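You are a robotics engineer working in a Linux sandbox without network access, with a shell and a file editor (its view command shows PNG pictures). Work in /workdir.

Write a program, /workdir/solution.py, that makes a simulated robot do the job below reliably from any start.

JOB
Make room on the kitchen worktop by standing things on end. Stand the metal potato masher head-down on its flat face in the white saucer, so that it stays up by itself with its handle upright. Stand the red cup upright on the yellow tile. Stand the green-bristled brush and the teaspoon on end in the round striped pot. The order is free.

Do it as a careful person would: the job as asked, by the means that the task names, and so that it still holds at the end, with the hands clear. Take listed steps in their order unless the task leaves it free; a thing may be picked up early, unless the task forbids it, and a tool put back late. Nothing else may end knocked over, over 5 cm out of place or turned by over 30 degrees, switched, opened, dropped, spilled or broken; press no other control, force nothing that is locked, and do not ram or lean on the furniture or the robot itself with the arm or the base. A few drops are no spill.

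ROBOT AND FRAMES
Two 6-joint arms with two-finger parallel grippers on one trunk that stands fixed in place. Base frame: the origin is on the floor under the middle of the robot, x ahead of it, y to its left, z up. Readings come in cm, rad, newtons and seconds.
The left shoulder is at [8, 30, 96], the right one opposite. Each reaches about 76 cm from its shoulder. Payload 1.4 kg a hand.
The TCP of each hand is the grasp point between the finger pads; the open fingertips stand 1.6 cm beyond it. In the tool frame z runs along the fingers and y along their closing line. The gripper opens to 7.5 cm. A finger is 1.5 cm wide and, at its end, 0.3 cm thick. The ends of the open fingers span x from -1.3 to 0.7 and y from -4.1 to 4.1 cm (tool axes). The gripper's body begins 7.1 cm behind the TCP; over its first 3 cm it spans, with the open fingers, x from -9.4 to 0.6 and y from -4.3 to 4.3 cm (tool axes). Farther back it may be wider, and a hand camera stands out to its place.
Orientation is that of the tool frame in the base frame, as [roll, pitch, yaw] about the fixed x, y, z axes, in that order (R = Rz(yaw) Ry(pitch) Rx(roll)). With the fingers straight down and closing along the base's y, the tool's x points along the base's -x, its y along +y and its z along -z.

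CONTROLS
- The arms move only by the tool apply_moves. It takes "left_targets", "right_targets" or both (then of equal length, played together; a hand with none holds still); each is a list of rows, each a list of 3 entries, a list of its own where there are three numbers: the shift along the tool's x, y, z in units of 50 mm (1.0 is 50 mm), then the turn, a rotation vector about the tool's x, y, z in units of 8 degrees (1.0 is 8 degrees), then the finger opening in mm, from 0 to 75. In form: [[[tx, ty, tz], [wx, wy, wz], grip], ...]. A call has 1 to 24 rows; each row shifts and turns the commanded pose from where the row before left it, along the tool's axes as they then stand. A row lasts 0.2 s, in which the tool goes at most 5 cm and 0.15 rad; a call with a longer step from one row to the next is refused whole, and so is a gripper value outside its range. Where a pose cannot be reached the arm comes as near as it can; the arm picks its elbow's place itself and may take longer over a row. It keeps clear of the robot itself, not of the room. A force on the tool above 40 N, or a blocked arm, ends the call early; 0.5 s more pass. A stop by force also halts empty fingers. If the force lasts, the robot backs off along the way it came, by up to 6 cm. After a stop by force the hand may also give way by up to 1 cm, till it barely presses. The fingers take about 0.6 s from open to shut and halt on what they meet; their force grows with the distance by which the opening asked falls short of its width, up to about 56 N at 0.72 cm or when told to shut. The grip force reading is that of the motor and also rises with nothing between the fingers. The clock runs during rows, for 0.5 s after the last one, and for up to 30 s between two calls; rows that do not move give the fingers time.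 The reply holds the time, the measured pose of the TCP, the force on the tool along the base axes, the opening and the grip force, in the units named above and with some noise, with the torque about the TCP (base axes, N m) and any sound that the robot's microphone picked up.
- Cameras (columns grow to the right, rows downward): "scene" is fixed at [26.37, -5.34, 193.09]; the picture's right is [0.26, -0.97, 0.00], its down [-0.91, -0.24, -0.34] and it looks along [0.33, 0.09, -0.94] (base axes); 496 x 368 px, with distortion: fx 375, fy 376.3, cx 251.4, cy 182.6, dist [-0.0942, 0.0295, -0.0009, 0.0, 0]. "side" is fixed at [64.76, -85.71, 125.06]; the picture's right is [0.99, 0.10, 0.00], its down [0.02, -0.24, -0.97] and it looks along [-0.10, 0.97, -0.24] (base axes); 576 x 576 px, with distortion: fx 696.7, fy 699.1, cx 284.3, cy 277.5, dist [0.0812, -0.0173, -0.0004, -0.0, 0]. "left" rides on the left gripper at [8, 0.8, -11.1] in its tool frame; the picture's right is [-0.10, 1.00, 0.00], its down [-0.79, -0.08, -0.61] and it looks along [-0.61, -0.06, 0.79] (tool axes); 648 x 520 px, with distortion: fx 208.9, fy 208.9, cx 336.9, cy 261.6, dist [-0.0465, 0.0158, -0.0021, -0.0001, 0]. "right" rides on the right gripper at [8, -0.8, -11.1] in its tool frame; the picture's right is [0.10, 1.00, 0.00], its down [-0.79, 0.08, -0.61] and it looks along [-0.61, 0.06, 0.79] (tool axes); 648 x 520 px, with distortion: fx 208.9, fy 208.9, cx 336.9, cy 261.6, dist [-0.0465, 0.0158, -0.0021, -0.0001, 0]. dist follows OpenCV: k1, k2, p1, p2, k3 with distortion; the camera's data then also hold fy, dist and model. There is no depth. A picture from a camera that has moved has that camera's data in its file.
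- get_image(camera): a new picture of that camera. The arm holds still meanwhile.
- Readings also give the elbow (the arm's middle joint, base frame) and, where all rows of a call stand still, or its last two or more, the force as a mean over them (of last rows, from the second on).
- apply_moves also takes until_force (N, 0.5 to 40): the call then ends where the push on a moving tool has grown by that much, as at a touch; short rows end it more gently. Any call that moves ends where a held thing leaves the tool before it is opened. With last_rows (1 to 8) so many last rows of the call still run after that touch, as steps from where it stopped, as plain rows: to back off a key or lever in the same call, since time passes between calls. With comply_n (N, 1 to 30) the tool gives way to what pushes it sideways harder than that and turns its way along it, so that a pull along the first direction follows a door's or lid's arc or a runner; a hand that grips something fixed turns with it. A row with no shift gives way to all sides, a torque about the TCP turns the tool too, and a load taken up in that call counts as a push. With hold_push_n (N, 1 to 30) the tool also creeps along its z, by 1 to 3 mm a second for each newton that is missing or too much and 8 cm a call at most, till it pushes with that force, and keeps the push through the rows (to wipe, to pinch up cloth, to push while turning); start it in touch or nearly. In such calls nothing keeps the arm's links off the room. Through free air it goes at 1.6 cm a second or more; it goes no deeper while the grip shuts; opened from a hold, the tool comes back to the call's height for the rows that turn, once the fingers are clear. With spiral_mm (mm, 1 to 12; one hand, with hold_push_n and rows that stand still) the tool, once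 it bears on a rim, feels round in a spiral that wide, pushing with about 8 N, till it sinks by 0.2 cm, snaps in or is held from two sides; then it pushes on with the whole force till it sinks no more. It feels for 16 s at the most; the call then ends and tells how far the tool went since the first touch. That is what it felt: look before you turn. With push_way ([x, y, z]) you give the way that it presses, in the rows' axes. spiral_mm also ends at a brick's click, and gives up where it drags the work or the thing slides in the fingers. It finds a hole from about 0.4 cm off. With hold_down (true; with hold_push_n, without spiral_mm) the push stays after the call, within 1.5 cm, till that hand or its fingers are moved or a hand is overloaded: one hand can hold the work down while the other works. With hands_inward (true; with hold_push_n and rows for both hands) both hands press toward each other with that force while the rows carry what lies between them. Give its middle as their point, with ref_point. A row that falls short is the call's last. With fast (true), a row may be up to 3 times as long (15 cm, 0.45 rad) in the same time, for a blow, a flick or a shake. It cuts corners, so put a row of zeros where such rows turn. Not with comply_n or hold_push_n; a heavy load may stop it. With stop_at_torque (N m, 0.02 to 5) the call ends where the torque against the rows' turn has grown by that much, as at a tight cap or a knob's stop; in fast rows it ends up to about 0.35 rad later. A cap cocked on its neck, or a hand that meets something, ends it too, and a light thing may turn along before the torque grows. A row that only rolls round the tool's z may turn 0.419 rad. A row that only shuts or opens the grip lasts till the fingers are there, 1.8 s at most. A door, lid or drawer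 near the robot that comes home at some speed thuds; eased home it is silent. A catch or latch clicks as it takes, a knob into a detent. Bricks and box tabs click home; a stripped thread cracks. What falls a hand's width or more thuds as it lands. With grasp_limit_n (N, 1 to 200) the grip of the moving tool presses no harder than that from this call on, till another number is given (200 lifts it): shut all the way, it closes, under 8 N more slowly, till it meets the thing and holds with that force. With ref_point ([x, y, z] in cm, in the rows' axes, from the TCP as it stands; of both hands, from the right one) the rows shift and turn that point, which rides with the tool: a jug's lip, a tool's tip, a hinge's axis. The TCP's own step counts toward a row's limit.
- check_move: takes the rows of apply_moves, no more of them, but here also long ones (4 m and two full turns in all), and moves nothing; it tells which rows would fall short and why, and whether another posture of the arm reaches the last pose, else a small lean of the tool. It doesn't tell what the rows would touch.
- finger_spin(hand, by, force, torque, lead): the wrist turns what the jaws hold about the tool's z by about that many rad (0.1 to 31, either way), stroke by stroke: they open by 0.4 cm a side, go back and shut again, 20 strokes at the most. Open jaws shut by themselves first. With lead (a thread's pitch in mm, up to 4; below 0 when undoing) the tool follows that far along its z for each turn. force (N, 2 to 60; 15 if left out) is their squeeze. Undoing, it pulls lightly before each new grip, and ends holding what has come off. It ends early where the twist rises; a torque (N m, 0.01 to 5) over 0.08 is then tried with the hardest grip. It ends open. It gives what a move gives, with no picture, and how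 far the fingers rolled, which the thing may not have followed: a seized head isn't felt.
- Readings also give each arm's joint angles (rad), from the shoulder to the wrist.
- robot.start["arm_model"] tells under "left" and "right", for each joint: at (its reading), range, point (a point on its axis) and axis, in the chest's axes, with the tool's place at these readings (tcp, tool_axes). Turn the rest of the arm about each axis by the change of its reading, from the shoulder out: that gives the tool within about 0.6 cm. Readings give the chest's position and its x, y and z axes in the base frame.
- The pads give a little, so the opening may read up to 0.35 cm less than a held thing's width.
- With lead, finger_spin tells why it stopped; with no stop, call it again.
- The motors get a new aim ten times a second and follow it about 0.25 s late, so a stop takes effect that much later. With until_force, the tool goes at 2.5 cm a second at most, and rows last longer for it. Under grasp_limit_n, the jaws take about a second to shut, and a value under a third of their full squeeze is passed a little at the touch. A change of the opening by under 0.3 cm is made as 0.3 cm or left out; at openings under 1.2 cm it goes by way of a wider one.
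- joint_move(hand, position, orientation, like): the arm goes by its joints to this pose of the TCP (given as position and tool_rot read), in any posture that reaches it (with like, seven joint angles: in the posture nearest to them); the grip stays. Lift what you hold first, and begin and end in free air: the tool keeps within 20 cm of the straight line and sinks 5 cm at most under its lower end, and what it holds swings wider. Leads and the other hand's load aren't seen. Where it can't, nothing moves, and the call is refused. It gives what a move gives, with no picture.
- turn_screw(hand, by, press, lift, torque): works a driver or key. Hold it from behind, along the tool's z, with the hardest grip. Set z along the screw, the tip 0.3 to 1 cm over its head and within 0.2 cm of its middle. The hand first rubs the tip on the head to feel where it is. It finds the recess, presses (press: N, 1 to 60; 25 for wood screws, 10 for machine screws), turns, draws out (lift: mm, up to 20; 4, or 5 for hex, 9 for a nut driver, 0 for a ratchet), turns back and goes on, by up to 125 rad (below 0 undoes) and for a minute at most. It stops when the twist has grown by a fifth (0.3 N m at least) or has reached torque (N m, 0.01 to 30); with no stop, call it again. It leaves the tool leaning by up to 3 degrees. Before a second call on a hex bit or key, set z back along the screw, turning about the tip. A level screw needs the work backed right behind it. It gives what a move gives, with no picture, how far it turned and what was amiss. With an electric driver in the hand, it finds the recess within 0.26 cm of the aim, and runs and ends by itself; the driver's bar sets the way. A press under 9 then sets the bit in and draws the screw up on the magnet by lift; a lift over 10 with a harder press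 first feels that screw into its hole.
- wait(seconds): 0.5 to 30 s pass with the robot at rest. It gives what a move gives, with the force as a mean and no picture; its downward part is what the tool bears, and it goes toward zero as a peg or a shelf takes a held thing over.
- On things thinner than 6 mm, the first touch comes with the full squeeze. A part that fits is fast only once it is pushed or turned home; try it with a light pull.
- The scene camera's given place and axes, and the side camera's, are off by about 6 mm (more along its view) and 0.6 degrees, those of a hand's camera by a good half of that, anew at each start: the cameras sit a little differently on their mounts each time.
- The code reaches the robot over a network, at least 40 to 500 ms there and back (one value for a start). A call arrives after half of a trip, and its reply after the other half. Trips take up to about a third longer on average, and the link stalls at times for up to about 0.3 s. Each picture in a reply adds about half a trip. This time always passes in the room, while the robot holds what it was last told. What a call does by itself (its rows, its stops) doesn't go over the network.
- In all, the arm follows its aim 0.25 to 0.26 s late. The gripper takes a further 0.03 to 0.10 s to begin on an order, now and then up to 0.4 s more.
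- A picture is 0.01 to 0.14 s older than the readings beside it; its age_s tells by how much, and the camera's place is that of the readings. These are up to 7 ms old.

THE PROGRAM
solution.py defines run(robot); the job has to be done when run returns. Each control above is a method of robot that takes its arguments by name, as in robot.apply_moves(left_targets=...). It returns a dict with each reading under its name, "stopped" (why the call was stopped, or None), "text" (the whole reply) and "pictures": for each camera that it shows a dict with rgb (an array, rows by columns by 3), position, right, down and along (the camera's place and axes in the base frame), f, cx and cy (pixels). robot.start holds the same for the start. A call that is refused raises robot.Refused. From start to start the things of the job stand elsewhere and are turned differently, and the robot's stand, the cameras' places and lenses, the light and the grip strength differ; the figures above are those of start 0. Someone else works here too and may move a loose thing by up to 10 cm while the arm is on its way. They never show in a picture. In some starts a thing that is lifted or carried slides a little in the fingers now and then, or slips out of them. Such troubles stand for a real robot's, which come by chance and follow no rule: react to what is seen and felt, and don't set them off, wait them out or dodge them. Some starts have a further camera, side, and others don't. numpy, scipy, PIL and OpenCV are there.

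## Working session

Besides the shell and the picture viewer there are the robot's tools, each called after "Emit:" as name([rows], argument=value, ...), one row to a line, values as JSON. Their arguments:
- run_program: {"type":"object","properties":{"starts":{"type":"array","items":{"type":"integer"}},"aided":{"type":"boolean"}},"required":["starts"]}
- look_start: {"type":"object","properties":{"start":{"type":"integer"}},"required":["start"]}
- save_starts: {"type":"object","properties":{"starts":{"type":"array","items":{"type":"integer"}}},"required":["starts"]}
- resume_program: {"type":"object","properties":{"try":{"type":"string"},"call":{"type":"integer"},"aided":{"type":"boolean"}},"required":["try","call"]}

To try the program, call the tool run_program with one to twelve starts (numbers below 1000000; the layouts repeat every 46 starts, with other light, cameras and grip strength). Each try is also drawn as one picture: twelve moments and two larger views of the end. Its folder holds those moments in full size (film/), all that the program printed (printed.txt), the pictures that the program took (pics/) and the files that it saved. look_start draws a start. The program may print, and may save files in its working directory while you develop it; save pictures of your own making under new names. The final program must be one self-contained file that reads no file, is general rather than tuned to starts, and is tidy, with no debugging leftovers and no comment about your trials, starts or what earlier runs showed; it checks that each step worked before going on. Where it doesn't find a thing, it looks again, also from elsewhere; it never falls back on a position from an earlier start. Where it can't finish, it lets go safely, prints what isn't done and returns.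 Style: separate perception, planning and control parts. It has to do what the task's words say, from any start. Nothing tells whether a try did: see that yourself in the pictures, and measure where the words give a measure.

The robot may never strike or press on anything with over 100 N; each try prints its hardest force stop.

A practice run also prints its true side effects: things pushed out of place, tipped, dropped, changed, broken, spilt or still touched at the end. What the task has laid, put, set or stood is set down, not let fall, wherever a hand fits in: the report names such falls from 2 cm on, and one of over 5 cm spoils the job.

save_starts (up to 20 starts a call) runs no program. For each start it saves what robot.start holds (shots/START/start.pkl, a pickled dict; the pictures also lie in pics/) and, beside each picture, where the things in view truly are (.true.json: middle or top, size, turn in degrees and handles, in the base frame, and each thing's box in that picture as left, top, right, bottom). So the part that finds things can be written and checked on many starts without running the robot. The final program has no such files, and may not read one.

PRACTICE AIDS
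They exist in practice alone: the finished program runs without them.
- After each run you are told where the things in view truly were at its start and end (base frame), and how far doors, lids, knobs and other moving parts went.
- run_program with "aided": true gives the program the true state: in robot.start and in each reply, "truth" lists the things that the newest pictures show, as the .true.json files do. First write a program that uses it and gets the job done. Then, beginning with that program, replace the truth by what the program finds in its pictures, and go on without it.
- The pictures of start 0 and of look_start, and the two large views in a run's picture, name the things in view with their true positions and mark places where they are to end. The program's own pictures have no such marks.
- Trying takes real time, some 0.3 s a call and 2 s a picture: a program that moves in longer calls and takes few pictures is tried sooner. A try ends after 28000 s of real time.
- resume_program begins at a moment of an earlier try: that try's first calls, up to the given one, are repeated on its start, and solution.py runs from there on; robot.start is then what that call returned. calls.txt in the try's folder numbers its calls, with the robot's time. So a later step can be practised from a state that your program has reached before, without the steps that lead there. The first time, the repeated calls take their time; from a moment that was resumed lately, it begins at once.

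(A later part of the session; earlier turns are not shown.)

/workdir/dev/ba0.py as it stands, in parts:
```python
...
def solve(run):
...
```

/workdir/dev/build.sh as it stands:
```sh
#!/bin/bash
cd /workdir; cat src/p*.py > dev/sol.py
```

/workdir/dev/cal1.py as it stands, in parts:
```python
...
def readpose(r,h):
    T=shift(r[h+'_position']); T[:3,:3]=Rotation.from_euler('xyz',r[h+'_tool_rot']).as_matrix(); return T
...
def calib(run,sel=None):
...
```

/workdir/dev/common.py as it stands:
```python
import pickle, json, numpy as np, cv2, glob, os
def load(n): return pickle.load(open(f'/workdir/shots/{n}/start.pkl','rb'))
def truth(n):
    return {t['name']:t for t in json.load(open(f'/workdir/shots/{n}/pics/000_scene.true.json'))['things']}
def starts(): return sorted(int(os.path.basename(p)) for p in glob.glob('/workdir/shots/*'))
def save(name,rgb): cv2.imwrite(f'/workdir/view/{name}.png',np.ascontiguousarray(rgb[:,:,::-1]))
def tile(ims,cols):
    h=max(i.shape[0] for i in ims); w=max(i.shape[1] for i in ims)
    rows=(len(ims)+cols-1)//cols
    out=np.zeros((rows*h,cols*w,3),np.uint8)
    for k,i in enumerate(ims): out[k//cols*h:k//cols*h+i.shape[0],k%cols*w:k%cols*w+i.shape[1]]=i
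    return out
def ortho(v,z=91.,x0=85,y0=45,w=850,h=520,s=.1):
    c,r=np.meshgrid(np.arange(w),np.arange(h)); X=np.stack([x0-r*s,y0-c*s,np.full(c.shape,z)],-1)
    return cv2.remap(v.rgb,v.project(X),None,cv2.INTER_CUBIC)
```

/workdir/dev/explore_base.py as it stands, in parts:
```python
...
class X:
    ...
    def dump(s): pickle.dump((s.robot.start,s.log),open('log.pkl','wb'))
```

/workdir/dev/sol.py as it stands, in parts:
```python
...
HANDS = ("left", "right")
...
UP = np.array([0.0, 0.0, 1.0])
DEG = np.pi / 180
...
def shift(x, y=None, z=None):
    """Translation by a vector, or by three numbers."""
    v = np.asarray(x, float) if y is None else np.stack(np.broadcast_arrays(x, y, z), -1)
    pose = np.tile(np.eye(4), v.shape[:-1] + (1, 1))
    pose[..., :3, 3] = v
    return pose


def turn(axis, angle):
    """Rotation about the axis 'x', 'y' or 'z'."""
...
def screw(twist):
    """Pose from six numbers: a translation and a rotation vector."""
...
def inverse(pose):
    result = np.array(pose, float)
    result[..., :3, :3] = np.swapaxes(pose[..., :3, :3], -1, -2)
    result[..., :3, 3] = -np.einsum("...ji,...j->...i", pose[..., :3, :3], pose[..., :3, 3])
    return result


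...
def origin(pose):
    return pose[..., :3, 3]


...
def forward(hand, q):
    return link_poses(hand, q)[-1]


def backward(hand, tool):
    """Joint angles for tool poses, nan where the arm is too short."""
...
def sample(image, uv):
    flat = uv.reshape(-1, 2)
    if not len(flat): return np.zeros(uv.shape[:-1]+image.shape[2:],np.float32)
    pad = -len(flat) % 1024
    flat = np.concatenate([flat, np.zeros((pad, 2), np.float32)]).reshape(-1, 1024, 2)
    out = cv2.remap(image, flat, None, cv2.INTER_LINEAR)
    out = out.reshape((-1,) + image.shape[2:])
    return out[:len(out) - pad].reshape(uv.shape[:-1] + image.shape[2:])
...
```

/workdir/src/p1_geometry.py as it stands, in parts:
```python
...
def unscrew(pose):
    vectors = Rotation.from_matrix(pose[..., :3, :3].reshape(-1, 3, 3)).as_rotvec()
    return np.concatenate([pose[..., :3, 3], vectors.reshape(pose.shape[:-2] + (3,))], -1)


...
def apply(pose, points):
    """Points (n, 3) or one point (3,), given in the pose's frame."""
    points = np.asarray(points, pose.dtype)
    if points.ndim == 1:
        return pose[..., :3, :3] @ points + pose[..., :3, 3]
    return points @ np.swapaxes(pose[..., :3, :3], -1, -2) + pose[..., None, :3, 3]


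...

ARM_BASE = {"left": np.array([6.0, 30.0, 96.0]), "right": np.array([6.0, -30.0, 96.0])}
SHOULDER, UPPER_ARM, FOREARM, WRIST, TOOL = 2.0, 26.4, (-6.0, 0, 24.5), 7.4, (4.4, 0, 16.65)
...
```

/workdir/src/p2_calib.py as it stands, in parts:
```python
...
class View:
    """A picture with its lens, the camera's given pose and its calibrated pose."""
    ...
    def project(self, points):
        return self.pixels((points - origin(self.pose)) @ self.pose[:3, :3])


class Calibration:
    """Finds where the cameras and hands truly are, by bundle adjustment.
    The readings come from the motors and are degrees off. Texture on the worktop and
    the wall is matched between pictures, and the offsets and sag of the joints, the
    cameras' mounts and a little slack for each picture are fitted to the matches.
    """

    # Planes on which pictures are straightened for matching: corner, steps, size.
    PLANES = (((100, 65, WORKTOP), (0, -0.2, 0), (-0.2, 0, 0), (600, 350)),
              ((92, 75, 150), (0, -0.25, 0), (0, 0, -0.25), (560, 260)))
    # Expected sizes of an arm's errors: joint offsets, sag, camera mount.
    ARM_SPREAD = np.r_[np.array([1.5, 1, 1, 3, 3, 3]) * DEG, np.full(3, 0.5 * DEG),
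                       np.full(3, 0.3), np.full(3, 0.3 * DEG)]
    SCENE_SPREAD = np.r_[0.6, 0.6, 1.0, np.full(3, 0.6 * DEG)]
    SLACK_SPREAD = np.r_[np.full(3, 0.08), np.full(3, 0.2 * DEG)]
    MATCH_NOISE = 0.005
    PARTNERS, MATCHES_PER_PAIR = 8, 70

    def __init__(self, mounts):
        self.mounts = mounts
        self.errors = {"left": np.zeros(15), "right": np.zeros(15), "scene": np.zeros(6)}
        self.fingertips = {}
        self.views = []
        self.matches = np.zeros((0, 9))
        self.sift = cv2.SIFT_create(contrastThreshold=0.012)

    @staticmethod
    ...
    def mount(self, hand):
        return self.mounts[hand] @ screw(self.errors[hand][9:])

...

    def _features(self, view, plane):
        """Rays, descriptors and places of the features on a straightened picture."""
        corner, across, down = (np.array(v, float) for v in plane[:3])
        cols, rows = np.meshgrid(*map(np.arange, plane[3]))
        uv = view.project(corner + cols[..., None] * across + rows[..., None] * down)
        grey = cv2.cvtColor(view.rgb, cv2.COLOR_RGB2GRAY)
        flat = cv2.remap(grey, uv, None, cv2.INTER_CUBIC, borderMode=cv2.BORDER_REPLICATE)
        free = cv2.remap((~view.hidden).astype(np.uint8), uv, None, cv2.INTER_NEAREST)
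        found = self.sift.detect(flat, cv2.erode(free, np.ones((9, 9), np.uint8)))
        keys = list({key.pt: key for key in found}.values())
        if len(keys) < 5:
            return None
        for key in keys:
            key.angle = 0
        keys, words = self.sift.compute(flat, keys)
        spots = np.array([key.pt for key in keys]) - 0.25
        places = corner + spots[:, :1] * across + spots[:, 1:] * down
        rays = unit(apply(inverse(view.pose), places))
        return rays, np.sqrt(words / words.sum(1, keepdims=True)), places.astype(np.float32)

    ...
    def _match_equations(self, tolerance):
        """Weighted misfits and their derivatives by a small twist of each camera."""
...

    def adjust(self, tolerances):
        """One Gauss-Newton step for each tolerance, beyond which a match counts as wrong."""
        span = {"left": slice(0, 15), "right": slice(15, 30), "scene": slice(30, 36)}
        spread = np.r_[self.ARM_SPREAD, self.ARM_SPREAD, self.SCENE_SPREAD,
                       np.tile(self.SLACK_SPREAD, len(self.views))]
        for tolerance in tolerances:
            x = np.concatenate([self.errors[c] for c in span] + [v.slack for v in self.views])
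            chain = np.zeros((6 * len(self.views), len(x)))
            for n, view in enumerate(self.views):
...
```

```bash
cd /workdir/dev; cat > cal2.py <<'E'
from cal1 import *
def anchor(C,n):
    "rigid level motion that takes calibrated frame to truth, from tile and masher head and knobs in the scene view"
    v=C.views[0]; t=truth(n); A=[];B=[]
    im=ortho(v,92.2).astype(float); y=((im[...,1]-im[...,2])/(im.sum(2)+1)>.17)|((im[...,1]>im[...,0]))&(im[...,1]>1.2*im[...,2])
    c=t['tile trivet']['centre']; rr,cc=np.mgrid[:520,:850]; X=np.stack([85-rr*.1,45-cc*.1],-1)
    m=ndimage.binary_fill_holes(y&(np.linalg.norm(X-c[:2],axis=2)<10)); lab,_=ndimage.label(m); m=lab==np.argmax(np.bincount(lab[m])); A.append(X[m].mean(0)); B.append(c[:2])
    im=ortho(v,92.5).astype(float); c=t['dishwasher tablet saucer']['centre']; r=(im[...,2]/(im[...,0]+1)); near=np.linalg.norm(X-c[:2],axis=2)
    th=(np.median(r[near<4])+np.median(r[(near>9)&(near<10)]))/2
    m=ndimage.binary_fill_holes((r>th)&(near<9.5)); lab,_=ndimage.label(m); m=lab==np.argmax(np.bincount(lab[m])); A.append(X[m].mean(0)); B.append(c[:2])
    return np.array(A)-np.array(B)
if __name__=='__main__':
  for n in (9,10):
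    run=f'../runs/006_start{n}'; C=pickle.load(open(run+'/cal.pkl','rb')); mv=pickle.load(open(run+'/moves.pkl','rb'))[1:]
    print('offset from truth',anchor(C,n).ravel())
    Calibration.SLACK_SPREAD=np.r_[np.full(3,.4),np.full(3,1*DEG)]; C.adjust([.004]*3)
    print('offset from truth (loose)',anchor(C,n).ravel())
    for h in HANDS:
        V=[v for v in C.views if v.camera==h]; dq=np.array([m[1][h]-m[0][h] for m in mv]); 
        e=np.array([backward(h,v.pose@inverse(C.mount(h)))-v.joints for v in V])
        lag=np.array([v.joints-m[1][h] for v,m in zip(V,mv)])
        print(h)
        for j in range(6):
            A=np.c_[np.ones(len(e)),np.sign(dq[:,j])]; x=np.linalg.lstsq(A,e[:,j],rcond=None)[0]; print('   j',j,x/DEG,((e[:,j]-A@x).std()/DEG).round(2),end='')
        print()
        if n==9:
            for v,l,ee,d in list(zip(V,lag,e,dq))[:12]: print('    lag',(l*1e3).round(0),'dq',d.round(1),'err',((ee-np.median(e,0))*1e3).round(0))
E
python3 cal2.py
```

```text
offset from truth [-1.27  0.21 -1.23 -0.18]
offset from truth (loose) [-1.09  0.08 -1.02 -0.3 ]
left
   j 0 [ 0.71 -0.06] 0.19   j 1 [ 0.1 -0. ] 0.22   j 2 [ 0.29 -0.02] 0.32   j 3 [2.34 0.06] 0.26   j 4 [ 2.35 -0.03] 0.29   j 5 [ 4.26 -0.02] 0.17
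    lag [ 3.  1. 12.  8.  1.  4.] dq [ 0.  -0.1 -0.2 -0.1  0.   0. ] err [ 4. -1. -1.  1.  1.  3.]
    lag [  2. -16.  36. -17.   8.  -5.] dq [-0.2  1.1 -0.9 -1.1 -0.6  1. ] err [-1. -1. 12. -7. -3. -2.]
    lag [ -8.  13.  -8. -13. -11.   3.] dq [ 0.2 -1.2  1.4  0.3  1.  -2.1] err [ 0.  2.  4. -5.  1.  3.]
    lag [ -3.   5. -15.   8.  -5.  -4.] dq [ 0.3  0.5 -1.   0.5  0.1  2.5] err [-4.  2. -5.  5. -2. -4.]
    lag [ 4.  8. -4.  7. -3. 11.] dq [-0.4 -0.4  0.4 -0.   0.1 -0.4] err [-3. -5. 10. -7. -9. -3.]
    lag [ -3.  -5. -20.  19.   1.  -8.] dq [-0.   0.1  0.3 -0.7 -0.7  0.6] err [-1.  2. -1.  0. -1. -2.]
    lag [11.  7. -5. -3.  9. 13.] dq [-0.  -0.6  0.2  0.2  0.1 -0.2] err [ 0. -3.  1.  2. -0.  0.]
    lag [-11.  -3.   9. -11. -13.  -9.] dq [ 0.4  0.2 -0.4  0.8  0.8  0.6] err [-3. -8. 10. -5. -4. -1.]
    lag [  0. -18.  19.  -1.   2.   2.] dq [-0.2  0.4 -0.5 -0.4 -0.6 -2.9] err [ 4. -3.  7. -3.  2.  1.]
    lag [-8. -8. -6.  4. -6. -9.] dq [ 0.2  0.   0.3 -0.1  0.2  0.6] err [-3.  4. -4.  2.  0. -2.]
    lag [ 8.  5. 10. -7. -1.  7.] dq [-0.1 -0.2 -0.   0.1  0.  -0.6] err [ 6.  0.  3. -0.  3.  3.]
    lag [-4.  4.  2.  6. -9.  8.] dq [ 0.3 -0.2  0.7 -0.7  0.5 -0.1] err [-1.  7. -3. -3.  3. -6.]
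right
   j 0 [-0.87 -0.16] 0.11   j 1 [ 0.25 -0.21] 0.73   j 2 [ 0.67 -0.5 ] 1.51   j 3 [2.88 0.11] 0.8   j 4 [-1.72 -0.07] 0.19   j 5 [ 3.3  -0.01] 0.16
    lag [-6. 15. -7. 11.  2. -6.] dq [ 0.  -0.1 -0.2 -0.1  0.   0. ] err [-1. -3.  4. -4.  0.  1.]
    lag [  3. -13.  10.   1.   7.  -4.] dq [-0.2  1.2 -1.  -0.9 -0.8  1.4] err [  2. -67. 144. -73.  -4.   4.]
    lag [-0. 11. -2. -6. -4. 11.] dq [ 0.  -0.5  0.5  0.6  0.4 -0.6] err [ -4.  12. -18.   9.  -2.   1.]
    lag [ -4.   0. -25.  20.  -9.  -5.] dq [ 0.2  0.2 -0.2 -0.2  0.2  0.6] err [-6. -5. 13. -8. -2. -4.]
    lag [ -0.  10.  -7.   2. -10.   1.] dq [-0.1 -0.6  0.7  0.4  0.2 -3. ] err [ 1. -2.  5. -5.  1.  1.]
    lag [-4. -5.  9.  1. -7. -5.] dq [ 0.2  0.  -0.2 -0.3  0.1  2.2] err [-3.  3. -6.  3. -1. -2.]
    lag [ 7. -7.  1. -6. 10.  5.] dq [-0.3  0.   0.   0.3 -0.4 -0.5] err [ 4.  4. -9.  4.  3.  2.]
    lag [-0. -9. -0. 13.  8.  7.] dq [ 0.1  0.1 -0.1 -0.5 -0.1 -1.2] err [-1. -0.  3.  3.  3. -0.]
    lag [ 4. 13. -4. -1. 10.  0.] dq [-0.1 -0.3  0.5 -0.3 -0.3  2. ] err [  2.   8. -11.   8.  -2.  -2.]
    lag [  6. -33.  58. -32.  -2.   6.] dq [-0.2  0.9 -1.4  0.4  0.4 -2.1] err [ 0. -0.  1.  1.  1. -1.]
    lag [  2.  -4.  21. -21.  -4.   8.] dq [ 0.4 -0.3  0.6 -0.1  0.  -0.1] err [ -1.   1. -32.   1.   2.  -0.]
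    lag [  7.  18.   7. -11.   6.  -2.] dq [-0.3 -0.2 -0.2  0.5 -0.3  1.5] err [ 3.  2. -3.  4. -2.  1.]
offset from truth [-0.72  1.48 -1.56  1.26]
offset from truth (loose) [-0.51  1.07 -1.08  0.9 ]
left
   j 0 [ 1.68 -0.1 ] 0.11   j 1 [0.12 0.03] 0.3   j 2 [ 0.36 -0.09] 0.64   j 3 [3.11 0.05] 0.4   j 4 [ 1.71 -0.03] 0.25   j 5 [-3.16 -0.05] 0.19
right
   j 0 [ 0.55 -0.04] 0.15   j 1 [-0.26  0.03] 0.49   j 2 [ 0.53 -0.01] 0.91   j 3 [0.11 0.07] 0.56   j 4 [-0.6  -0.01] 0.2   j 5 [ 0.71 -0.05] 0.17
```

```bash
cd /workdir/dev; cat > cal3.py <<'E'
from cal2 import *
def jac(h,q):
    T=forward(h,q); D=forward(h,q+np.eye(6)*1e-6)
    return np.c_[(origin(D)-origin(T))/1e-6, Rotation.from_matrix(D[:,:3,:3]@T[:3,:3].T).as_rotvec()/1e-6].T
def skew(v): return np.array([[0,-v[2],v[1]],[v[2],0,-v[0]],[-v[1],v[0],0]])
for run,n in (('006_start9',9),('006_start10',10),('005_start7',7),('005_start13',13)):
    f=f'../runs/{run}/loose.pkl'
    if not os.path.exists(f):
        C=pickle.load(open(f'../runs/{run}/cal.pkl','rb')); Calibration.SLACK_SPREAD=np.r_[np.full(3,1.),np.full(3,2*DEG)]; C.adjust([.01,.006,.004,.003,.003]); pickle.dump(C,open(f,'wb'))
    C=pickle.load(open(f,'rb')); off=anchor(C,n); t=truth(n); B=np.array([t['tile trivet']['centre'][:2],t['dishwasher tablet saucer']['centre'][:2]]); A=B+off
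    a,b=A[1]-A[0],B[1]-B[0]; G=shift(*B.mean(0),0)@turn('z',np.arctan2(b[1],b[0])-np.arctan2(a[1],a[0]))@shift(*-A.mean(0),0)
    print(run,'scale',np.linalg.norm(a)/np.linalg.norm(b))
    for h in HANDS:
        V=[v for v in C.views if v.camera==h]; M=C.mounts[h]
        Y=[];Js=[];Ts=[]
        for v in V:
            T=forward(h,v.joints); U=G@v.pose@inverse(M); Y.append(np.r_[origin(U)-origin(T),Rotation.from_matrix(U[:3,:3]@T[:3,:3].T).as_rotvec()]); Js.append(jac(h,v.joints)); Ts.append(T)
        Y=np.array(Y);Js=np.array(Js);Ts=np.array(Ts); R=Ts[:,:3,:3]
        ok=np.ones(len(Y),bool)
        def fit(A,y,sig,noise):
            w=np.ones(y.shape)
            for it in range(5):
                a=(A*w[...,None]).reshape(-1,A.shape[-1])/noise; x=np.linalg.solve(a.T@a+np.diag(1/np.array(sig)**2),a.T@(y*w).ravel()/noise); r=y-A@x; w=1/np.sqrt(1+(r/noise/2)**2)
            return x,np.median(abs(r),0)*1.48
        x,r=fit(np.concatenate([Js[:,3:],R],2),Y[:,3:],[.02,.02,.02,.06,.06,.06]+[.005]*3,.002)
        print(' ',h,'rot: joints',x[:6]/DEG,'mount',x[6:]/DEG,'res',r/DEG,' raw dp mean',Y[:,:3].mean(0),'std',Y[:,:3].std(0))
        I=np.tile(np.eye(3),(len(Y),1,1)); Jp=Js[:,:3]
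        for name,A,sig in (('joints+mount',[Jp,R],[.06]*6+[1]*3),('+base',[Jp,R,I],[.06]*6+[1]*6)):
            x2,r=fit(np.concatenate(A,2),Y[:,:3],sig,.05); print('      pos',name,x2[:6]/DEG,x2[6:],'res',r)
E
python3 cal3.py
```

```text
006_start9 scale 0.9896029176491146
  left rot: joints [0.83 0.22 0.22 2.02 2.36 3.99] mount [0.29 0.01 0.03] res [0.15 0.07 0.11]  raw dp mean [ 0.32 -0.09 -0.45] std [0.21 0.29 0.29]
      pos joints+mount [ 0.78  1.24 -0.98  1.78  2.26  0.34] [-0.23  0.37  0.27] res [0.1  0.17 0.21]
      pos +base [ 0.81  0.15 -0.4   2.95  2.25  0.34] [-0.24  0.37 -0.17  1.04 -0.07 -0.36] res [0.04 0.07 0.08]
  right rot: joints [-0.07  0.34  0.34  3.1  -1.36  3.76] mount [0.02 0.09 0.03] res [0.14 0.14 0.2 ]  raw dp mean [ 0.43  0.01 -1.5 ] std [0.39 0.34 0.7 ]
      pos joints+mount [-1.26  1.89 -1.71  2.64 -2.18  0.21] [-0.18  0.23  0.86] res [0.11 0.27 0.28]
      pos +base [-0.34  0.59 -0.76  4.54 -1.92  0.25] [-0.19  0.28  0.27  1.53 -0.51 -0.47] res [0.06 0.17 0.06]
006_start10 scale 0.9911007137952496
  left rot: joints [ 0.79  0.32  0.32  2.84  1.62 -3.32] mount [ 0.07  0.01 -0.02] res [0.2  0.14 0.19]  raw dp mean [-0.02  0.17 -0.99] std [0.34 0.51 0.41]
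      pos joints+mount [ 0.89  1.36 -0.65  1.66  1.95  0.06] [0.5  0.07 0.2 ] res [0.12 0.29 0.25]
      pos +base [ 0.61 -0.18 -0.14  3.94  1.7   0.08] [ 0.41  0.09 -0.42  1.57  0.04 -0.53] res [0.05 0.08 0.07]
  right rot: joints [ 0.04  0.03  0.03  0.25 -0.38  0.91] mount [-0.26 -0.15  0.01] res [0.17 0.15 0.17]  raw dp mean [ 0.13  0.12 -0.22] std [0.22 0.2  0.25]
      pos joints+mount [-0.24  0.53 -0.7   0.86 -0.21  0.26] [-0.26  0.28  0.19] res [0.08 0.12 0.04]
      pos +base [-0.1   0.4  -0.04  0.68 -0.42  0.24] [-0.24  0.27  0.17  0.14 -0.13  0.25] res [0.06 0.1  0.08]
005_start7 scale 0.9972390516320384
  left rot: joints [ 0.98 -0.16 -0.16 -1.46  2.89  2.7 ] mount [ 0.01 -0.07  0.02] res [0.1  0.19 0.22]  raw dp mean [-0.4  -0.24  0.18] std [0.05 0.15 0.17]
      pos joints+mount [ 0.62 -1.04  1.19 -0.69  2.59 -0.  ] [ 0.14 -0.   -0.09] res [0.03 0.09 0.08]
      pos +base [ 0.71 -0.32  0.32 -1.13  3.84  0.  ] [ 0.21  0.    0.04 -0.47  0.38  0.09] res [0.02 0.1  0.06]
  right rot: joints [-0.33 -0.31 -0.31 -2.8   0.23 -3.93] mount [ 0.23  0.04 -0.03] res [0.06 0.16 0.12]  raw dp mean [0.32 0.34 0.71] std [0.18 0.33 0.55]
      pos joints+mount [ 0.12 -2.13  2.08 -1.53 -1.24 -0.21] [-0.78 -0.23  0.14] res [0.05 0.08 0.05]
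      pos +base [ 0.03 -0.16  0.17 -3.11 -0.77 -0.09] [-0.59 -0.1   0.41 -1.41 -0.14  0.4 ] res [0.04 0.07 0.05]
005_start13 scale 0.9844822940301355
  left rot: joints [ 0.22  0.14  0.14  1.3  -0.12  2.58] mount [-0.04  0.08  0.02] res [0.06 0.15 0.16]  raw dp mean [ 0.24 -0.36 -0.96] std [0.16 0.13 0.16]
      pos joints+mount [ 0.    1.16 -0.92  0.39  0.72 -0.08] [ 0.3  -0.08  0.59] res [0.07 0.09 0.09]
      pos +base [-0.14 -0.21  0.16  1.73 -0.27 -0.05] [ 0.15 -0.05  0.33  0.99 -0.38 -0.49] res [0.04 0.06 0.04]
  right rot: joints [-0.13 -0.41 -0.41 -3.71 -0.79  2.66] mount [-0.11 -0.16  0.02] res [0.07 0.15 0.14]  raw dp mean [0.09 0.23 0.89] std [0.34 0.17 0.51]
      pos joints+mount [ 0.21 -2.41  3.04 -2.89  0.64  0.22] [-0.57  0.24 -0.44] res [0.15 0.09 0.08]
      pos +base [ 0.09 -0.28 -0.23 -3.5  -1.26  0.21] [-0.37  0.23 -0.25 -1.31 -0.63 -0.24] res [0.03 0.11 0.04]
```

```bash
cd /workdir/dev; python3 -c "
from cal1 import *
n=9;h='right';k=1
mv=pickle.load(open(f'../runs/006_start{n}/moves.pkl','rb')); st,log=pickle.load(open(f'../runs/006_start{n}/log.pkl','rb'))
M=screw([8.04,-0.78,-11.11,-0.5337,-0.484,1.415])
for i,m in enumerate(mv[1:]):
    p=log[1+2*i+k]['pictures'][h]; q=backward(h,readpose(m[2],h)); q2=backward(h,View(h,p).given@inverse(M))
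    if abs(q2-q).max()>.005 or i==10: print(i,m[2]['time'],p['age_s'],'cmd',m[1][h],'read-cmd',((q-m[1][h])*1e3).round(0),'pic-cmd',((q2-m[1][h])*1e3).round(0),m[2]['right_force'],origin(forward(h,q)))
print(mv[11][2]['text'][-600:])
"
```

```text
1 39.2 0.024 cmd [-0.18  1.03  0.47  0.49 -0.83  1.4 ] read-cmd [  4. -27.  45. -20.   8.  -3.] pic-cmd [  3. -19.  26. -10.   6.  -3.] [-11.9, 2.0, -3.8] [ 69.96 -26.26 110.53]
7 67.4 0.039 cmd [ 0.08  0.29  1.23  0.76 -0.4  -1.09] read-cmd [-0. -8. -0. 13. 10.  6.] pic-cmd [-1. -6. -6. 18.  8.  6.] [-4.4, -0.3, -3.1] [ 56.08 -23.35 111.68]
9 78.1 0.04 cmd [-0.21  0.9   0.37  0.85 -0.33 -1.21] read-cmd [  7. -45.  54. -39.   2.   4.] pic-cmd [  6. -17.  26. -13.  -1.   5.] [-10.8, 2.3, -4.0] [ 69.17 -41.43 112.67]
10 81.3 0.019 cmd [ 0.15  0.64  0.92  0.74 -0.32 -1.27] read-cmd [  3.   0.  12. -18.  -0.   8.] pic-cmd [  2.  -0.  13. -14.  -3.   8.] [5.9, 0.3, 3.1] [ 64.84 -19.78 105.69]
11 85.6 0.019 cmd [-0.2   0.45  0.72  1.21 -0.62  0.24] read-cmd [  7.  15.  17. -16.   5.  -3.] pic-cmd [  6.  18.   9. -10.   4.  -4.] [1.0, 0.1, -2.4] [ 52.41 -28.36 116.42]
14 99.9 0.034 cmd [-0.27  0.73  0.67  0.79 -0.09 -1.66] read-cmd [  6. -21.  21.  -1.  -2.   8.] pic-cmd [  5. -16.  11.   7.  -3.   9.] [-8.3, 3.3, -5.0] [ 65.37 -49.17 112.22]
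24 138.8 0.04 cmd [-0.    0.76  0.64  1.13 -0.51 -0.11] read-cmd [ -2.  -7.  32. -25.  -7.   8.] pic-cmd [ -3.  -5.  18. -21.  -9.   8.] [-10.1, 1.5, -5.8] [ 58.53 -22.33 103.78]
26 146.8 0.023 cmd [ 0.06  0.47  0.88  1.45  0.21 -0.84] read-cmd [  2. -24.  40. -29.   6.  -6.] pic-cmd [  0. -22.  35. -26.   4.  -7.] [-6.7, -0.4, -4.6] [ 47.65 -34.34 108.08]
27 151.4 0.049 cmd [-0.34 -0.06  1.92  0.32 -0.4  -1.25] read-cmd [10.  7.  2.  1. 17.  5.] pic-cmd [ 8. 10. -3.  7. 14.  5.] [3.8, -1.4, 1.0] [ 49.13 -42.37 105.84]
31 164.4 0.042 cmd [ 0.04  0.65  0.89  0.71  0.02 -0.96] read-cmd [  8. -17.  26.  -5.   4.  -3.] pic-cmd [  6. -15.  20.   0.   2.  -3.] [-7.0, -0.6, -2.6] [ 64.96 -31.36 106.67]
5, -0.023, 0.0, 1.442, 0.949, 1.175, 0.846]
left_elbow: [7.4, 30.2, 122.41]
right_position: [64.84, -19.78, 105.69]
right_tool_rot: [-2.345, 0.44, -1.396]
right_force: [5.9, 0.3, 3.1]
right_wrist_torque: [0.03, 0.06, 0.04]
right_grip_width: 7.5
right_grasp_force: 0.2
right_joint angles: [0.15, 0.641, 0.0, 0.935, 0.724, 1.25, -1.264]
right_elbow: [23.59, -27.29, 117.19]
left joints allow a turn about the tool's z of: [2.967, -1.222]
right joints allow a turn about the tool's z of: [1.047, -0.698]
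chest position: [-0.01, -0.0, 96.0]
chest axes: [[1.0, 0.0, 0.0], [0.0, 1.0, 0.0], [0.0, 0.0, 1.0]]
```

```bash
cd /workdir; python3 - <<'E'
s=open('src/p1_geometry.py').read()
i=s.index('ARM_BASE =')
s=s[:i]+'''@dataclass
class Arm:
    """Kinematics from an arm's joint readings: yaw, three pitches, side and roll.

    Without errors it gives the pose that the robot reads, with them the true one.
    errors: 6 joint offsets, 3 sags of the pitch joints, 3 for a shift of the whole arm.
    """
    hand: str
    errors: np.ndarray = field(default_factory=lambda: np.zeros(12))

    SHOULDER, UPPER, FORE, WRIST, TOOL = 2.0, 26.4, (-6.0, 0, 24.5), 7.4, (4.4, 0, 16.65)
    LOW = np.array([-2.5, -1.53, 0.3, -1.535, -1.535, -2.059])
    HIGH = np.array([2.5, 2.05, 3.05, 1.535, 1.535, 2.059])
    HOME = np.array([0, 0.137, 2.065, 0.935, 0, 0])

    def __post_init__(self):
        """The position readings are about right at home, in spite of the offsets."""
        self.side = 1 if self.hand == "left" else -1
        self.base = np.array([6.0, 30.0 * self.side, 96.0])
        drift = origin(self._chain(self.HOME + self._offset(self.HOME))[-1]
                       - self._chain(self.HOME)[-1])
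        self.base += self.errors[9:] - drift

    def _offset(self, q):
        pitch = np.cumsum(q[..., 1:4], -1)
        lever = np.cumsum(np.sin(pitch - [0, 0.24, 0])[..., ::-1], -1)[..., ::-1]
        offset = self.errors[:6] + np.zeros_like(q)
        offset[..., 1:4] += self.errors[6:9] * (lever - [1.5, 1.2, 0.5])
        return offset

    def _chain(self, q):
        q = np.moveaxis(q, -1, 0)
        upper = shift(self.base) @ turn("z", q[0]) @ shift(self.SHOULDER, 0, 0) @ turn("y", q[1])
        fore = upper @ shift(0, 0, self.UPPER) @ turn("y", q[2])
        wrist = fore @ shift(self.FORE) @ turn("y", q[3])
        knuckle = wrist @ shift(0, 0, self.WRIST) @ turn("x", q[4])
        return upper, fore, wrist, knuckle @ turn("z", q[5]) @ shift(self.TOOL)

    def links(self, q):
        """Poses of upper arm, forearm, wrist and tool."""
        q = np.asarray(q, float)
        return self._chain(q + self._offset(q))

    def tool(self, q):
        return self.links(q)[-1]

    def joints(self, tool):
        """Joint readings for tool poses, nan where the arm is too short."""
        x, y, z = np.moveaxis(apply(tool, -np.array(self.TOOL)) - self.base, -1, 0)
        yaw = np.arctan2(y, x)
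        m = turn("z", -yaw) @ tool
        pitch = (np.arctan2(m[..., 0, 2], m[..., 2, 2]) + 1) % (2 * np.pi) - 1
        side = -np.arcsin(np.clip(m[..., 1, 2], -1, 1))
        roll = np.arctan2(m[..., 1, 0], m[..., 1, 1])
        out = np.hypot(x, y) - self.SHOULDER - self.WRIST * np.sin(pitch)
        up = z - self.WRIST * np.cos(pitch)
        upper, fore = self.UPPER, np.linalg.norm(self.FORE)
        cosine = (out ** 2 + up ** 2 - upper ** 2 - fore ** 2) / (2 * upper * fore)
        bend = np.arccos(np.where(np.abs(cosine) <= 1, cosine, np.nan))
        shoulder = np.arctan2(out, up) - np.arctan2(fore * np.sin(bend),
                                                    upper + fore * np.cos(bend))
        elbow = bend + np.arctan2(-self.FORE[0], self.FORE[2])
        q = np.stack([yaw, shoulder, elbow, pitch - shoulder - elbow, side, roll], -1)
        return q - self._offset(q - self._offset(q))

    def leeway(self, q):
        """How far the joints are from their ends; below zero where out of reach."""
        return np.nan_to_num(np.minimum(q - self.LOW, self.HIGH - q).min(-1), nan=-1.0)


'''
open('src/p1_geometry.py','w').write(s)
s=open('src/p2_calib.py').read()
a=s.index("    # Expected sizes of an arm's"); b=s.index("    def _features")
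s=s[:a]+'''    # Expected sizes of the errors: of an arm and its camera's mount, the scene camera, a picture.
    ARM_SPREAD = np.r_[np.array([0.7, 0.5, 0.5, 3, 2, 3, 0.2, 0.2, 0.2]) * DEG, np.full(3, 0.2),
                       np.full(3, 0.3), np.full(3, 0.2 * DEG)]
    SCENE_SPREAD = np.r_[0.5, 0.5, 0.8, np.full(3, 0.5 * DEG)]
    SLACK_SPREAD = np.r_[np.full(3, 0.06), np.full(3, 0.15 * DEG)]
    SPAN = {"left": slice(0, 18), "right": slice(18, 36), "scene": slice(36, 42)}
    MATCH_NOISE, FINGER_NOISE = 0.005, 0.03
    PARTNERS, MATCHES_PER_PAIR = 8, 70

    def __init__(self, mounts):
        self.mounts = mounts
        self.errors = np.zeros(42)
        self.arms = {hand: Arm(hand) for hand in HANDS}
        self.fingertips = {}
        self.views = []
        self.matches = np.zeros((0, 9))

    def mount(self, hand):
        return self.mounts[hand] @ screw(self.errors[self.SPAN[hand]][12:])

    def _camera_poses(self, views, errors, slack):
        """Poses of views that one camera took."""
        camera = views[0].camera
        if camera not in HANDS:
            return np.array([view.given for view in views]) @ screw(errors)
        tools = Arm(camera, errors[:12]).tool([view.joints for view in views])
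        return tools @ screw(slack) @ self.mounts[camera] @ screw(errors[12:])

    def place(self, view):
        """Give a new view its pose from what is known so far."""
        if view.camera in HANDS:
            view.joints = Arm(view.camera).joints(view.given @ inverse(self.mounts[view.camera]))
        errors = self.errors[self.SPAN[view.camera]]
        view.pose = self._camera_poses([view], errors, view.slack)[0]

'''+s[b:]
s=s.replace("found = self.sift.detect","sift = cv2.SIFT_create(contrastThreshold=0.012)\n        found = sift.detect").replace("self.sift.compute","sift.compute")
a=s.index("    def adjust")
s=s[:a]+'''    def _pose_slopes(self):
        """Derivatives of the views' poses by the errors and by their slack."""
        count = len(self.views)
        slopes = np.zeros((count, 6, 42 + 6 * count))
        for camera, span in self.SPAN.items():
            numbers = [n for n, view in enumerate(self.views) if view.camera == camera]
            if not numbers:
                continue
            views, errors = [self.views[n] for n in numbers], self.errors[span]
            slack = np.array([view.slack for view in views])
            nudged = [self._camera_poses(views, errors + step, slack)
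                      for step in np.eye(len(errors)) * 1e-6]
            nudged += [self._camera_poses(views, errors, slack + step) for step in np.eye(6) * 1e-6]
            twists = unscrew(inverse(np.array([view.pose for view in views])) @ np.array(nudged))
            for n, twist in zip(numbers, twists.transpose(1, 2, 0) / 1e-6):
                slopes[n, :, span] = twist[:, :-6]
                slopes[n, :, 42 + 6 * n:48 + 6 * n] = twist[:, -6:]
        return slopes.reshape(6 * count, -1)

    def adjust(self, tolerances):
        """One Gauss-Newton step for each tolerance, beyond which a match counts as wrong."""
        spread = np.r_[self.ARM_SPREAD, self.ARM_SPREAD, self.SCENE_SPREAD,
                       np.tile(self.SLACK_SPREAD, len(self.views))]
        for tolerance in tolerances:
            x = np.concatenate([self.errors] + [view.slack for view in self.views])
            chain = self._pose_slopes()
            normal, gradient = self._match_equations(tolerance)
            normal = chain.T @ normal @ chain + np.diag(spread ** -2)
            gradient = chain.T @ gradient + x / spread ** 2
            for hand, (point, seen) in self.fingertips.items():
                part = slice(self.SPAN[hand].start + 12, self.SPAN[hand].stop)
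                nudged = self.mounts[hand] @ screw(x[part] + np.eye(6) * 1e-6)
                now = apply(inverse(self.mount(hand)), point)
                slopes = (apply(inverse(nudged), point) - now).T / 1e-6 / self.FINGER_NOISE
                normal[part, part] += slopes.T @ slopes
                gradient[part] += slopes.T @ (now - seen) / self.FINGER_NOISE
            x -= np.linalg.solve(normal, gradient)
            self.errors = x[:42]
            self.arms = {hand: Arm(hand, x[self.SPAN[hand]][:12]) for hand in HANDS}
            for view, slack in zip(self.views, x[42:].reshape(-1, 6)):
                view.slack = slack
                errors = self.errors[self.SPAN[view.camera]]
                view.pose = self._camera_poses([view], errors, slack)[0]


'''
open('src/p2_calib.py','w').write(s)
E
dev/build.sh; cd dev; python3 - <<'E'
s=open('cal1.py').read()
s=s[:s.index("if __name__")]+'''def report(C):
    for h in HANDS:
        e=C.errors[C.SPAN[h]]; sl=np.array([v.slack for v in C.views if v.camera==h])
        print(' ',h[0],e[:6]/DEG,'sag',e[6:9]/DEG,'base',e[9:12],'mount',e[12:15],e[15:]/DEG,'slack',abs(sl[:,:3]).mean(0),abs(sl[:,3:]).mean(0)/DEG)
    print('  scene',C.errors[36:39],C.errors[39:]/DEG)
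if __name__=='__main__':
    from cal2 import anchor
    for run in sys.argv[1:]:
        t=time.time(); C=calib(run); print(run,len(C.matches),round(time.time()-t),'off',anchor(C,int(run.split('start')[1])).ravel()); report(C)
        pickle.dump(C,open(run+'/cal.pkl','wb'))
'''
open('cal1.py','w').write(s)
E
export OMP_NUM_THREADS=1 OPENBLAS_NUM_THREADS=1; python3 cal1.py ../runs/006_start9 ../runs/005_start{3,7} > a.txt & python3 cal1.py ../runs/006_start10 ../runs/005_start13; wait; cat a.txt
```

```text
../runs/006_start10 36164 33 off [-0.07  0.27 -0.09 -0.03]
  l [ 0.49 -0.15  0.2   3.82  1.83 -3.49] sag [ 0.34 -0.01  0.1 ] base [ 0.02 -0.09  0.21] mount [ 0.35 -0.16 -0.68] [-0.02 -0.02 -0.09] slack [0.03 0.03 0.02] [0.07 0.08 0.06]
  r [-0.21 -0.1   0.16  0.4  -0.47  0.77] sag [ 0.29 -0.09  0.01] base [-0.08  0.16  0.09] mount [0.18 0.07 0.23] [-0.14  0.18  0.13] slack [0.04 0.03 0.02] [0.06 0.11 0.1 ]
  scene [ 0.54 -0.21 -0.13] [-0.25  0.23 -0.24]
../runs/005_start13 9382 13 off [-0.23  0.35 -0.29 -0.14]
  l [-0.23 -0.07  0.19  1.66 -0.24  2.32] sag [ 0.13 -0.03  0.02] base [ 0.03  0.06 -0.13] mount [-0.28 -0.34  0.17] [-0.01 -0.02  0.04] slack [0.01 0.04 0.02] [0.09 0.05 0.11]
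  r [ 0.   -0.01 -0.12 -4.14 -0.95  2.97] sag [0.18 0.07 0.1 ] base [-0.04 -0.05 -0.04] mount [0.01 0.24 0.13] [-0.23  0.01  0.01] slack [0.02 0.04 0.02] [0.1  0.04 0.1 ]
  scene [-0.01 -0.1  -0.54] [ 0.04 -0.36 -0.32]
../runs/006_start9 37529 31 off [ 0.06  0.05  0.05 -0.18]
  l [ 0.64 -0.11  0.11  2.75  2.22  4.01] sag [ 0.29 -0.01  0.02] base [0.02 0.03 0.25] mount [ 0.19  0.2  -0.04] [-0.05 -0.23 -0.17] slack [0.03 0.03 0.02] [0.08 0.09 0.06]
  r [-0.33 -0.02 -0.31  4.12 -1.65  3.63] sag [0.08 0.03 0.07] base [-0.01  0.03  0.02] mount [ 0.02 -0.13  0.36] [ 0.12 -0.13 -0.08] slack [0.07 0.07 0.02] [0.15 0.16 0.1 ]
  scene [ 0.36  0.02 -0.43] [0.02 0.34 0.01]
../runs/005_start3 10353 14 off [-0.22  0.14 -0.29 -0.17]
  l [ 0.02 -0.12  0.25  2.02  0.6   1.5 ] sag [ 0.13 -0.05 -0.05] base [-0.02 -0.05 -0.1 ] mount [-0.23  0.19  0.44] [0.18 0.14 0.14] slack [0.02 0.05 0.02] [0.11 0.06 0.11]
  r [-0.15 -0.42  0.04 -1.37 -0.04  0.42] sag [0.14 0.04 0.03] base [ 0.03  0.07 -0.01] mount [ 0.05 -0.01 -0.25] [-0.11  0.08  0.07] slack [0.01 0.05 0.01] [0.09 0.03 0.1 ]
  scene [ 0.1   0.02 -0.58] [-0.08  0.28 -0.  ]
../runs/005_start7 10665 11 off [ 0.    0.23 -0.06 -0.03]
  l [ 0.57 -0.02  0.25 -1.88  3.05  2.35] sag [0.17 0.   0.02] base [ 0.05 -0.03 -0.03] mount [-0.26 -0.17 -0.14] [-0.06 -0.    0.04] slack [0.01 0.05 0.01] [0.11 0.04 0.11]
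  r [-0.14 -0.06  0.1  -3.44  0.32 -3.82] sag [0.15 0.   0.03] base [-0.02  0.07  0.06] mount [0.14 0.28 0.68] [ 0.03 -0.1  -0.11] slack [0.02 0.04 0.01] [0.09 0.04 0.09]
  scene [0.26 0.23 0.11] [-0.2   0.09 -0.05]
```

```bash
cd /workdir/dev
cat > meas.py <<'E'
from cal1 import *
def thing_pose(t): return shift(*t['centre'][:2],91)@turn('z',t['yaw']*DEG)
def rect(v,O,U,V,u0,u1,v0,v1,s=30):
    c,r=np.meshgrid(np.arange(int((u1-u0)*s)),np.arange(int((v1-v0)*s)))
    X=O+(u0+c[...,None]/s)*U+(v1-r[...,None]/s)*V
    im=cv2.remap(v.rgb,v.project(X),None,cv2.INTER_CUBIC)
    im=np.clip((im/255.)**.75*255,0,255).astype(np.uint8)
    for a in range(int(np.ceil(u0)),int(u1)+1):
        for b in range(int(np.ceil(v0)),int(v1)+1):
            cv2.circle(im,(int((a-u0)*s),int((v1-b)*s)),2 if a%5==0 and b%5==0 else 1,(0,0,255) if a and b else (0,255,255),-1)
    return im
def allviews():
    for run,n in (('006_start9',9),('006_start10',10),('005_start7',7),('005_start13',13),('005_start3',3)):
        C=pickle.load(open(f'../runs/{run}/cal.pkl','rb'))
        for v in C.views:
            if v.camera!='scene': yield n,v
def best(name,pts,key,k=3):
    out=[]
    for n,v in allviews():
        T=thing_pose(truth(n)[name]); uv=v.project(apply(T,pts))
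        if (uv<8).any() or (uv>[640,512]).any() or (sample(v.hidden.astype(np.float32),uv)>0).any(): continue
        c=apply(inverse(T),origin(v.pose)); out.append((key(c),n,v,T,c))
    out.sort(key=lambda a:a[0]); return out[:k]
if __name__=='__main__':
    ims=[]
    for name,L,z in (('teaspoon',7,.7),('pastry brush',10.3,.6)):
        pts=np.array([[x,0,z] for x in np.linspace(-L,L,7)])
        for _,n,v,T,c in best(name,pts,lambda c:np.linalg.norm(c)**2/c[2],3):
            print(name,n,c); ims.append(rect(v,apply(T,[0,0,z]),T[:3,0],T[:3,1],-11.5,11.5,-2.6,2.6,36))
        for _,n,v,T,c in best(name,pts,lambda c:np.linalg.norm(c)**3*c[2]/c[1]**2,3):
            print(name,'side',n,c); ims.append(rect(v,origin(T),T[:3,0],UP,-11.5,11.5,-2,3.2,36))
    save('z',tile(ims,2))
E
python3 meas.py
```

```text
teaspoon 13 [-2.74 -7.44 16.34]
teaspoon 13 [ 5.25 -6.58 16.52]
teaspoon 13 [-2.92 -6.69 18.88]
teaspoon side 7 [ -4.25 -21.1   19.05]
teaspoon side 7 [ -3.2  -22.25  23.47]
teaspoon side 3 [ -5.5  -12.1   19.31]
pastry brush 3 [-4.11  1.21 17.4 ]
pastry brush 13 [  1.73 -13.86  15.05]
pastry brush 13 [ -4.22 -15.11  17.34]
pastry brush side 13 [  1.73 -13.86  15.05]
pastry brush side 13 [ -4.22 -15.11  17.34]
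pastry brush side 13 [ 10.32 -14.6   16.52]
```

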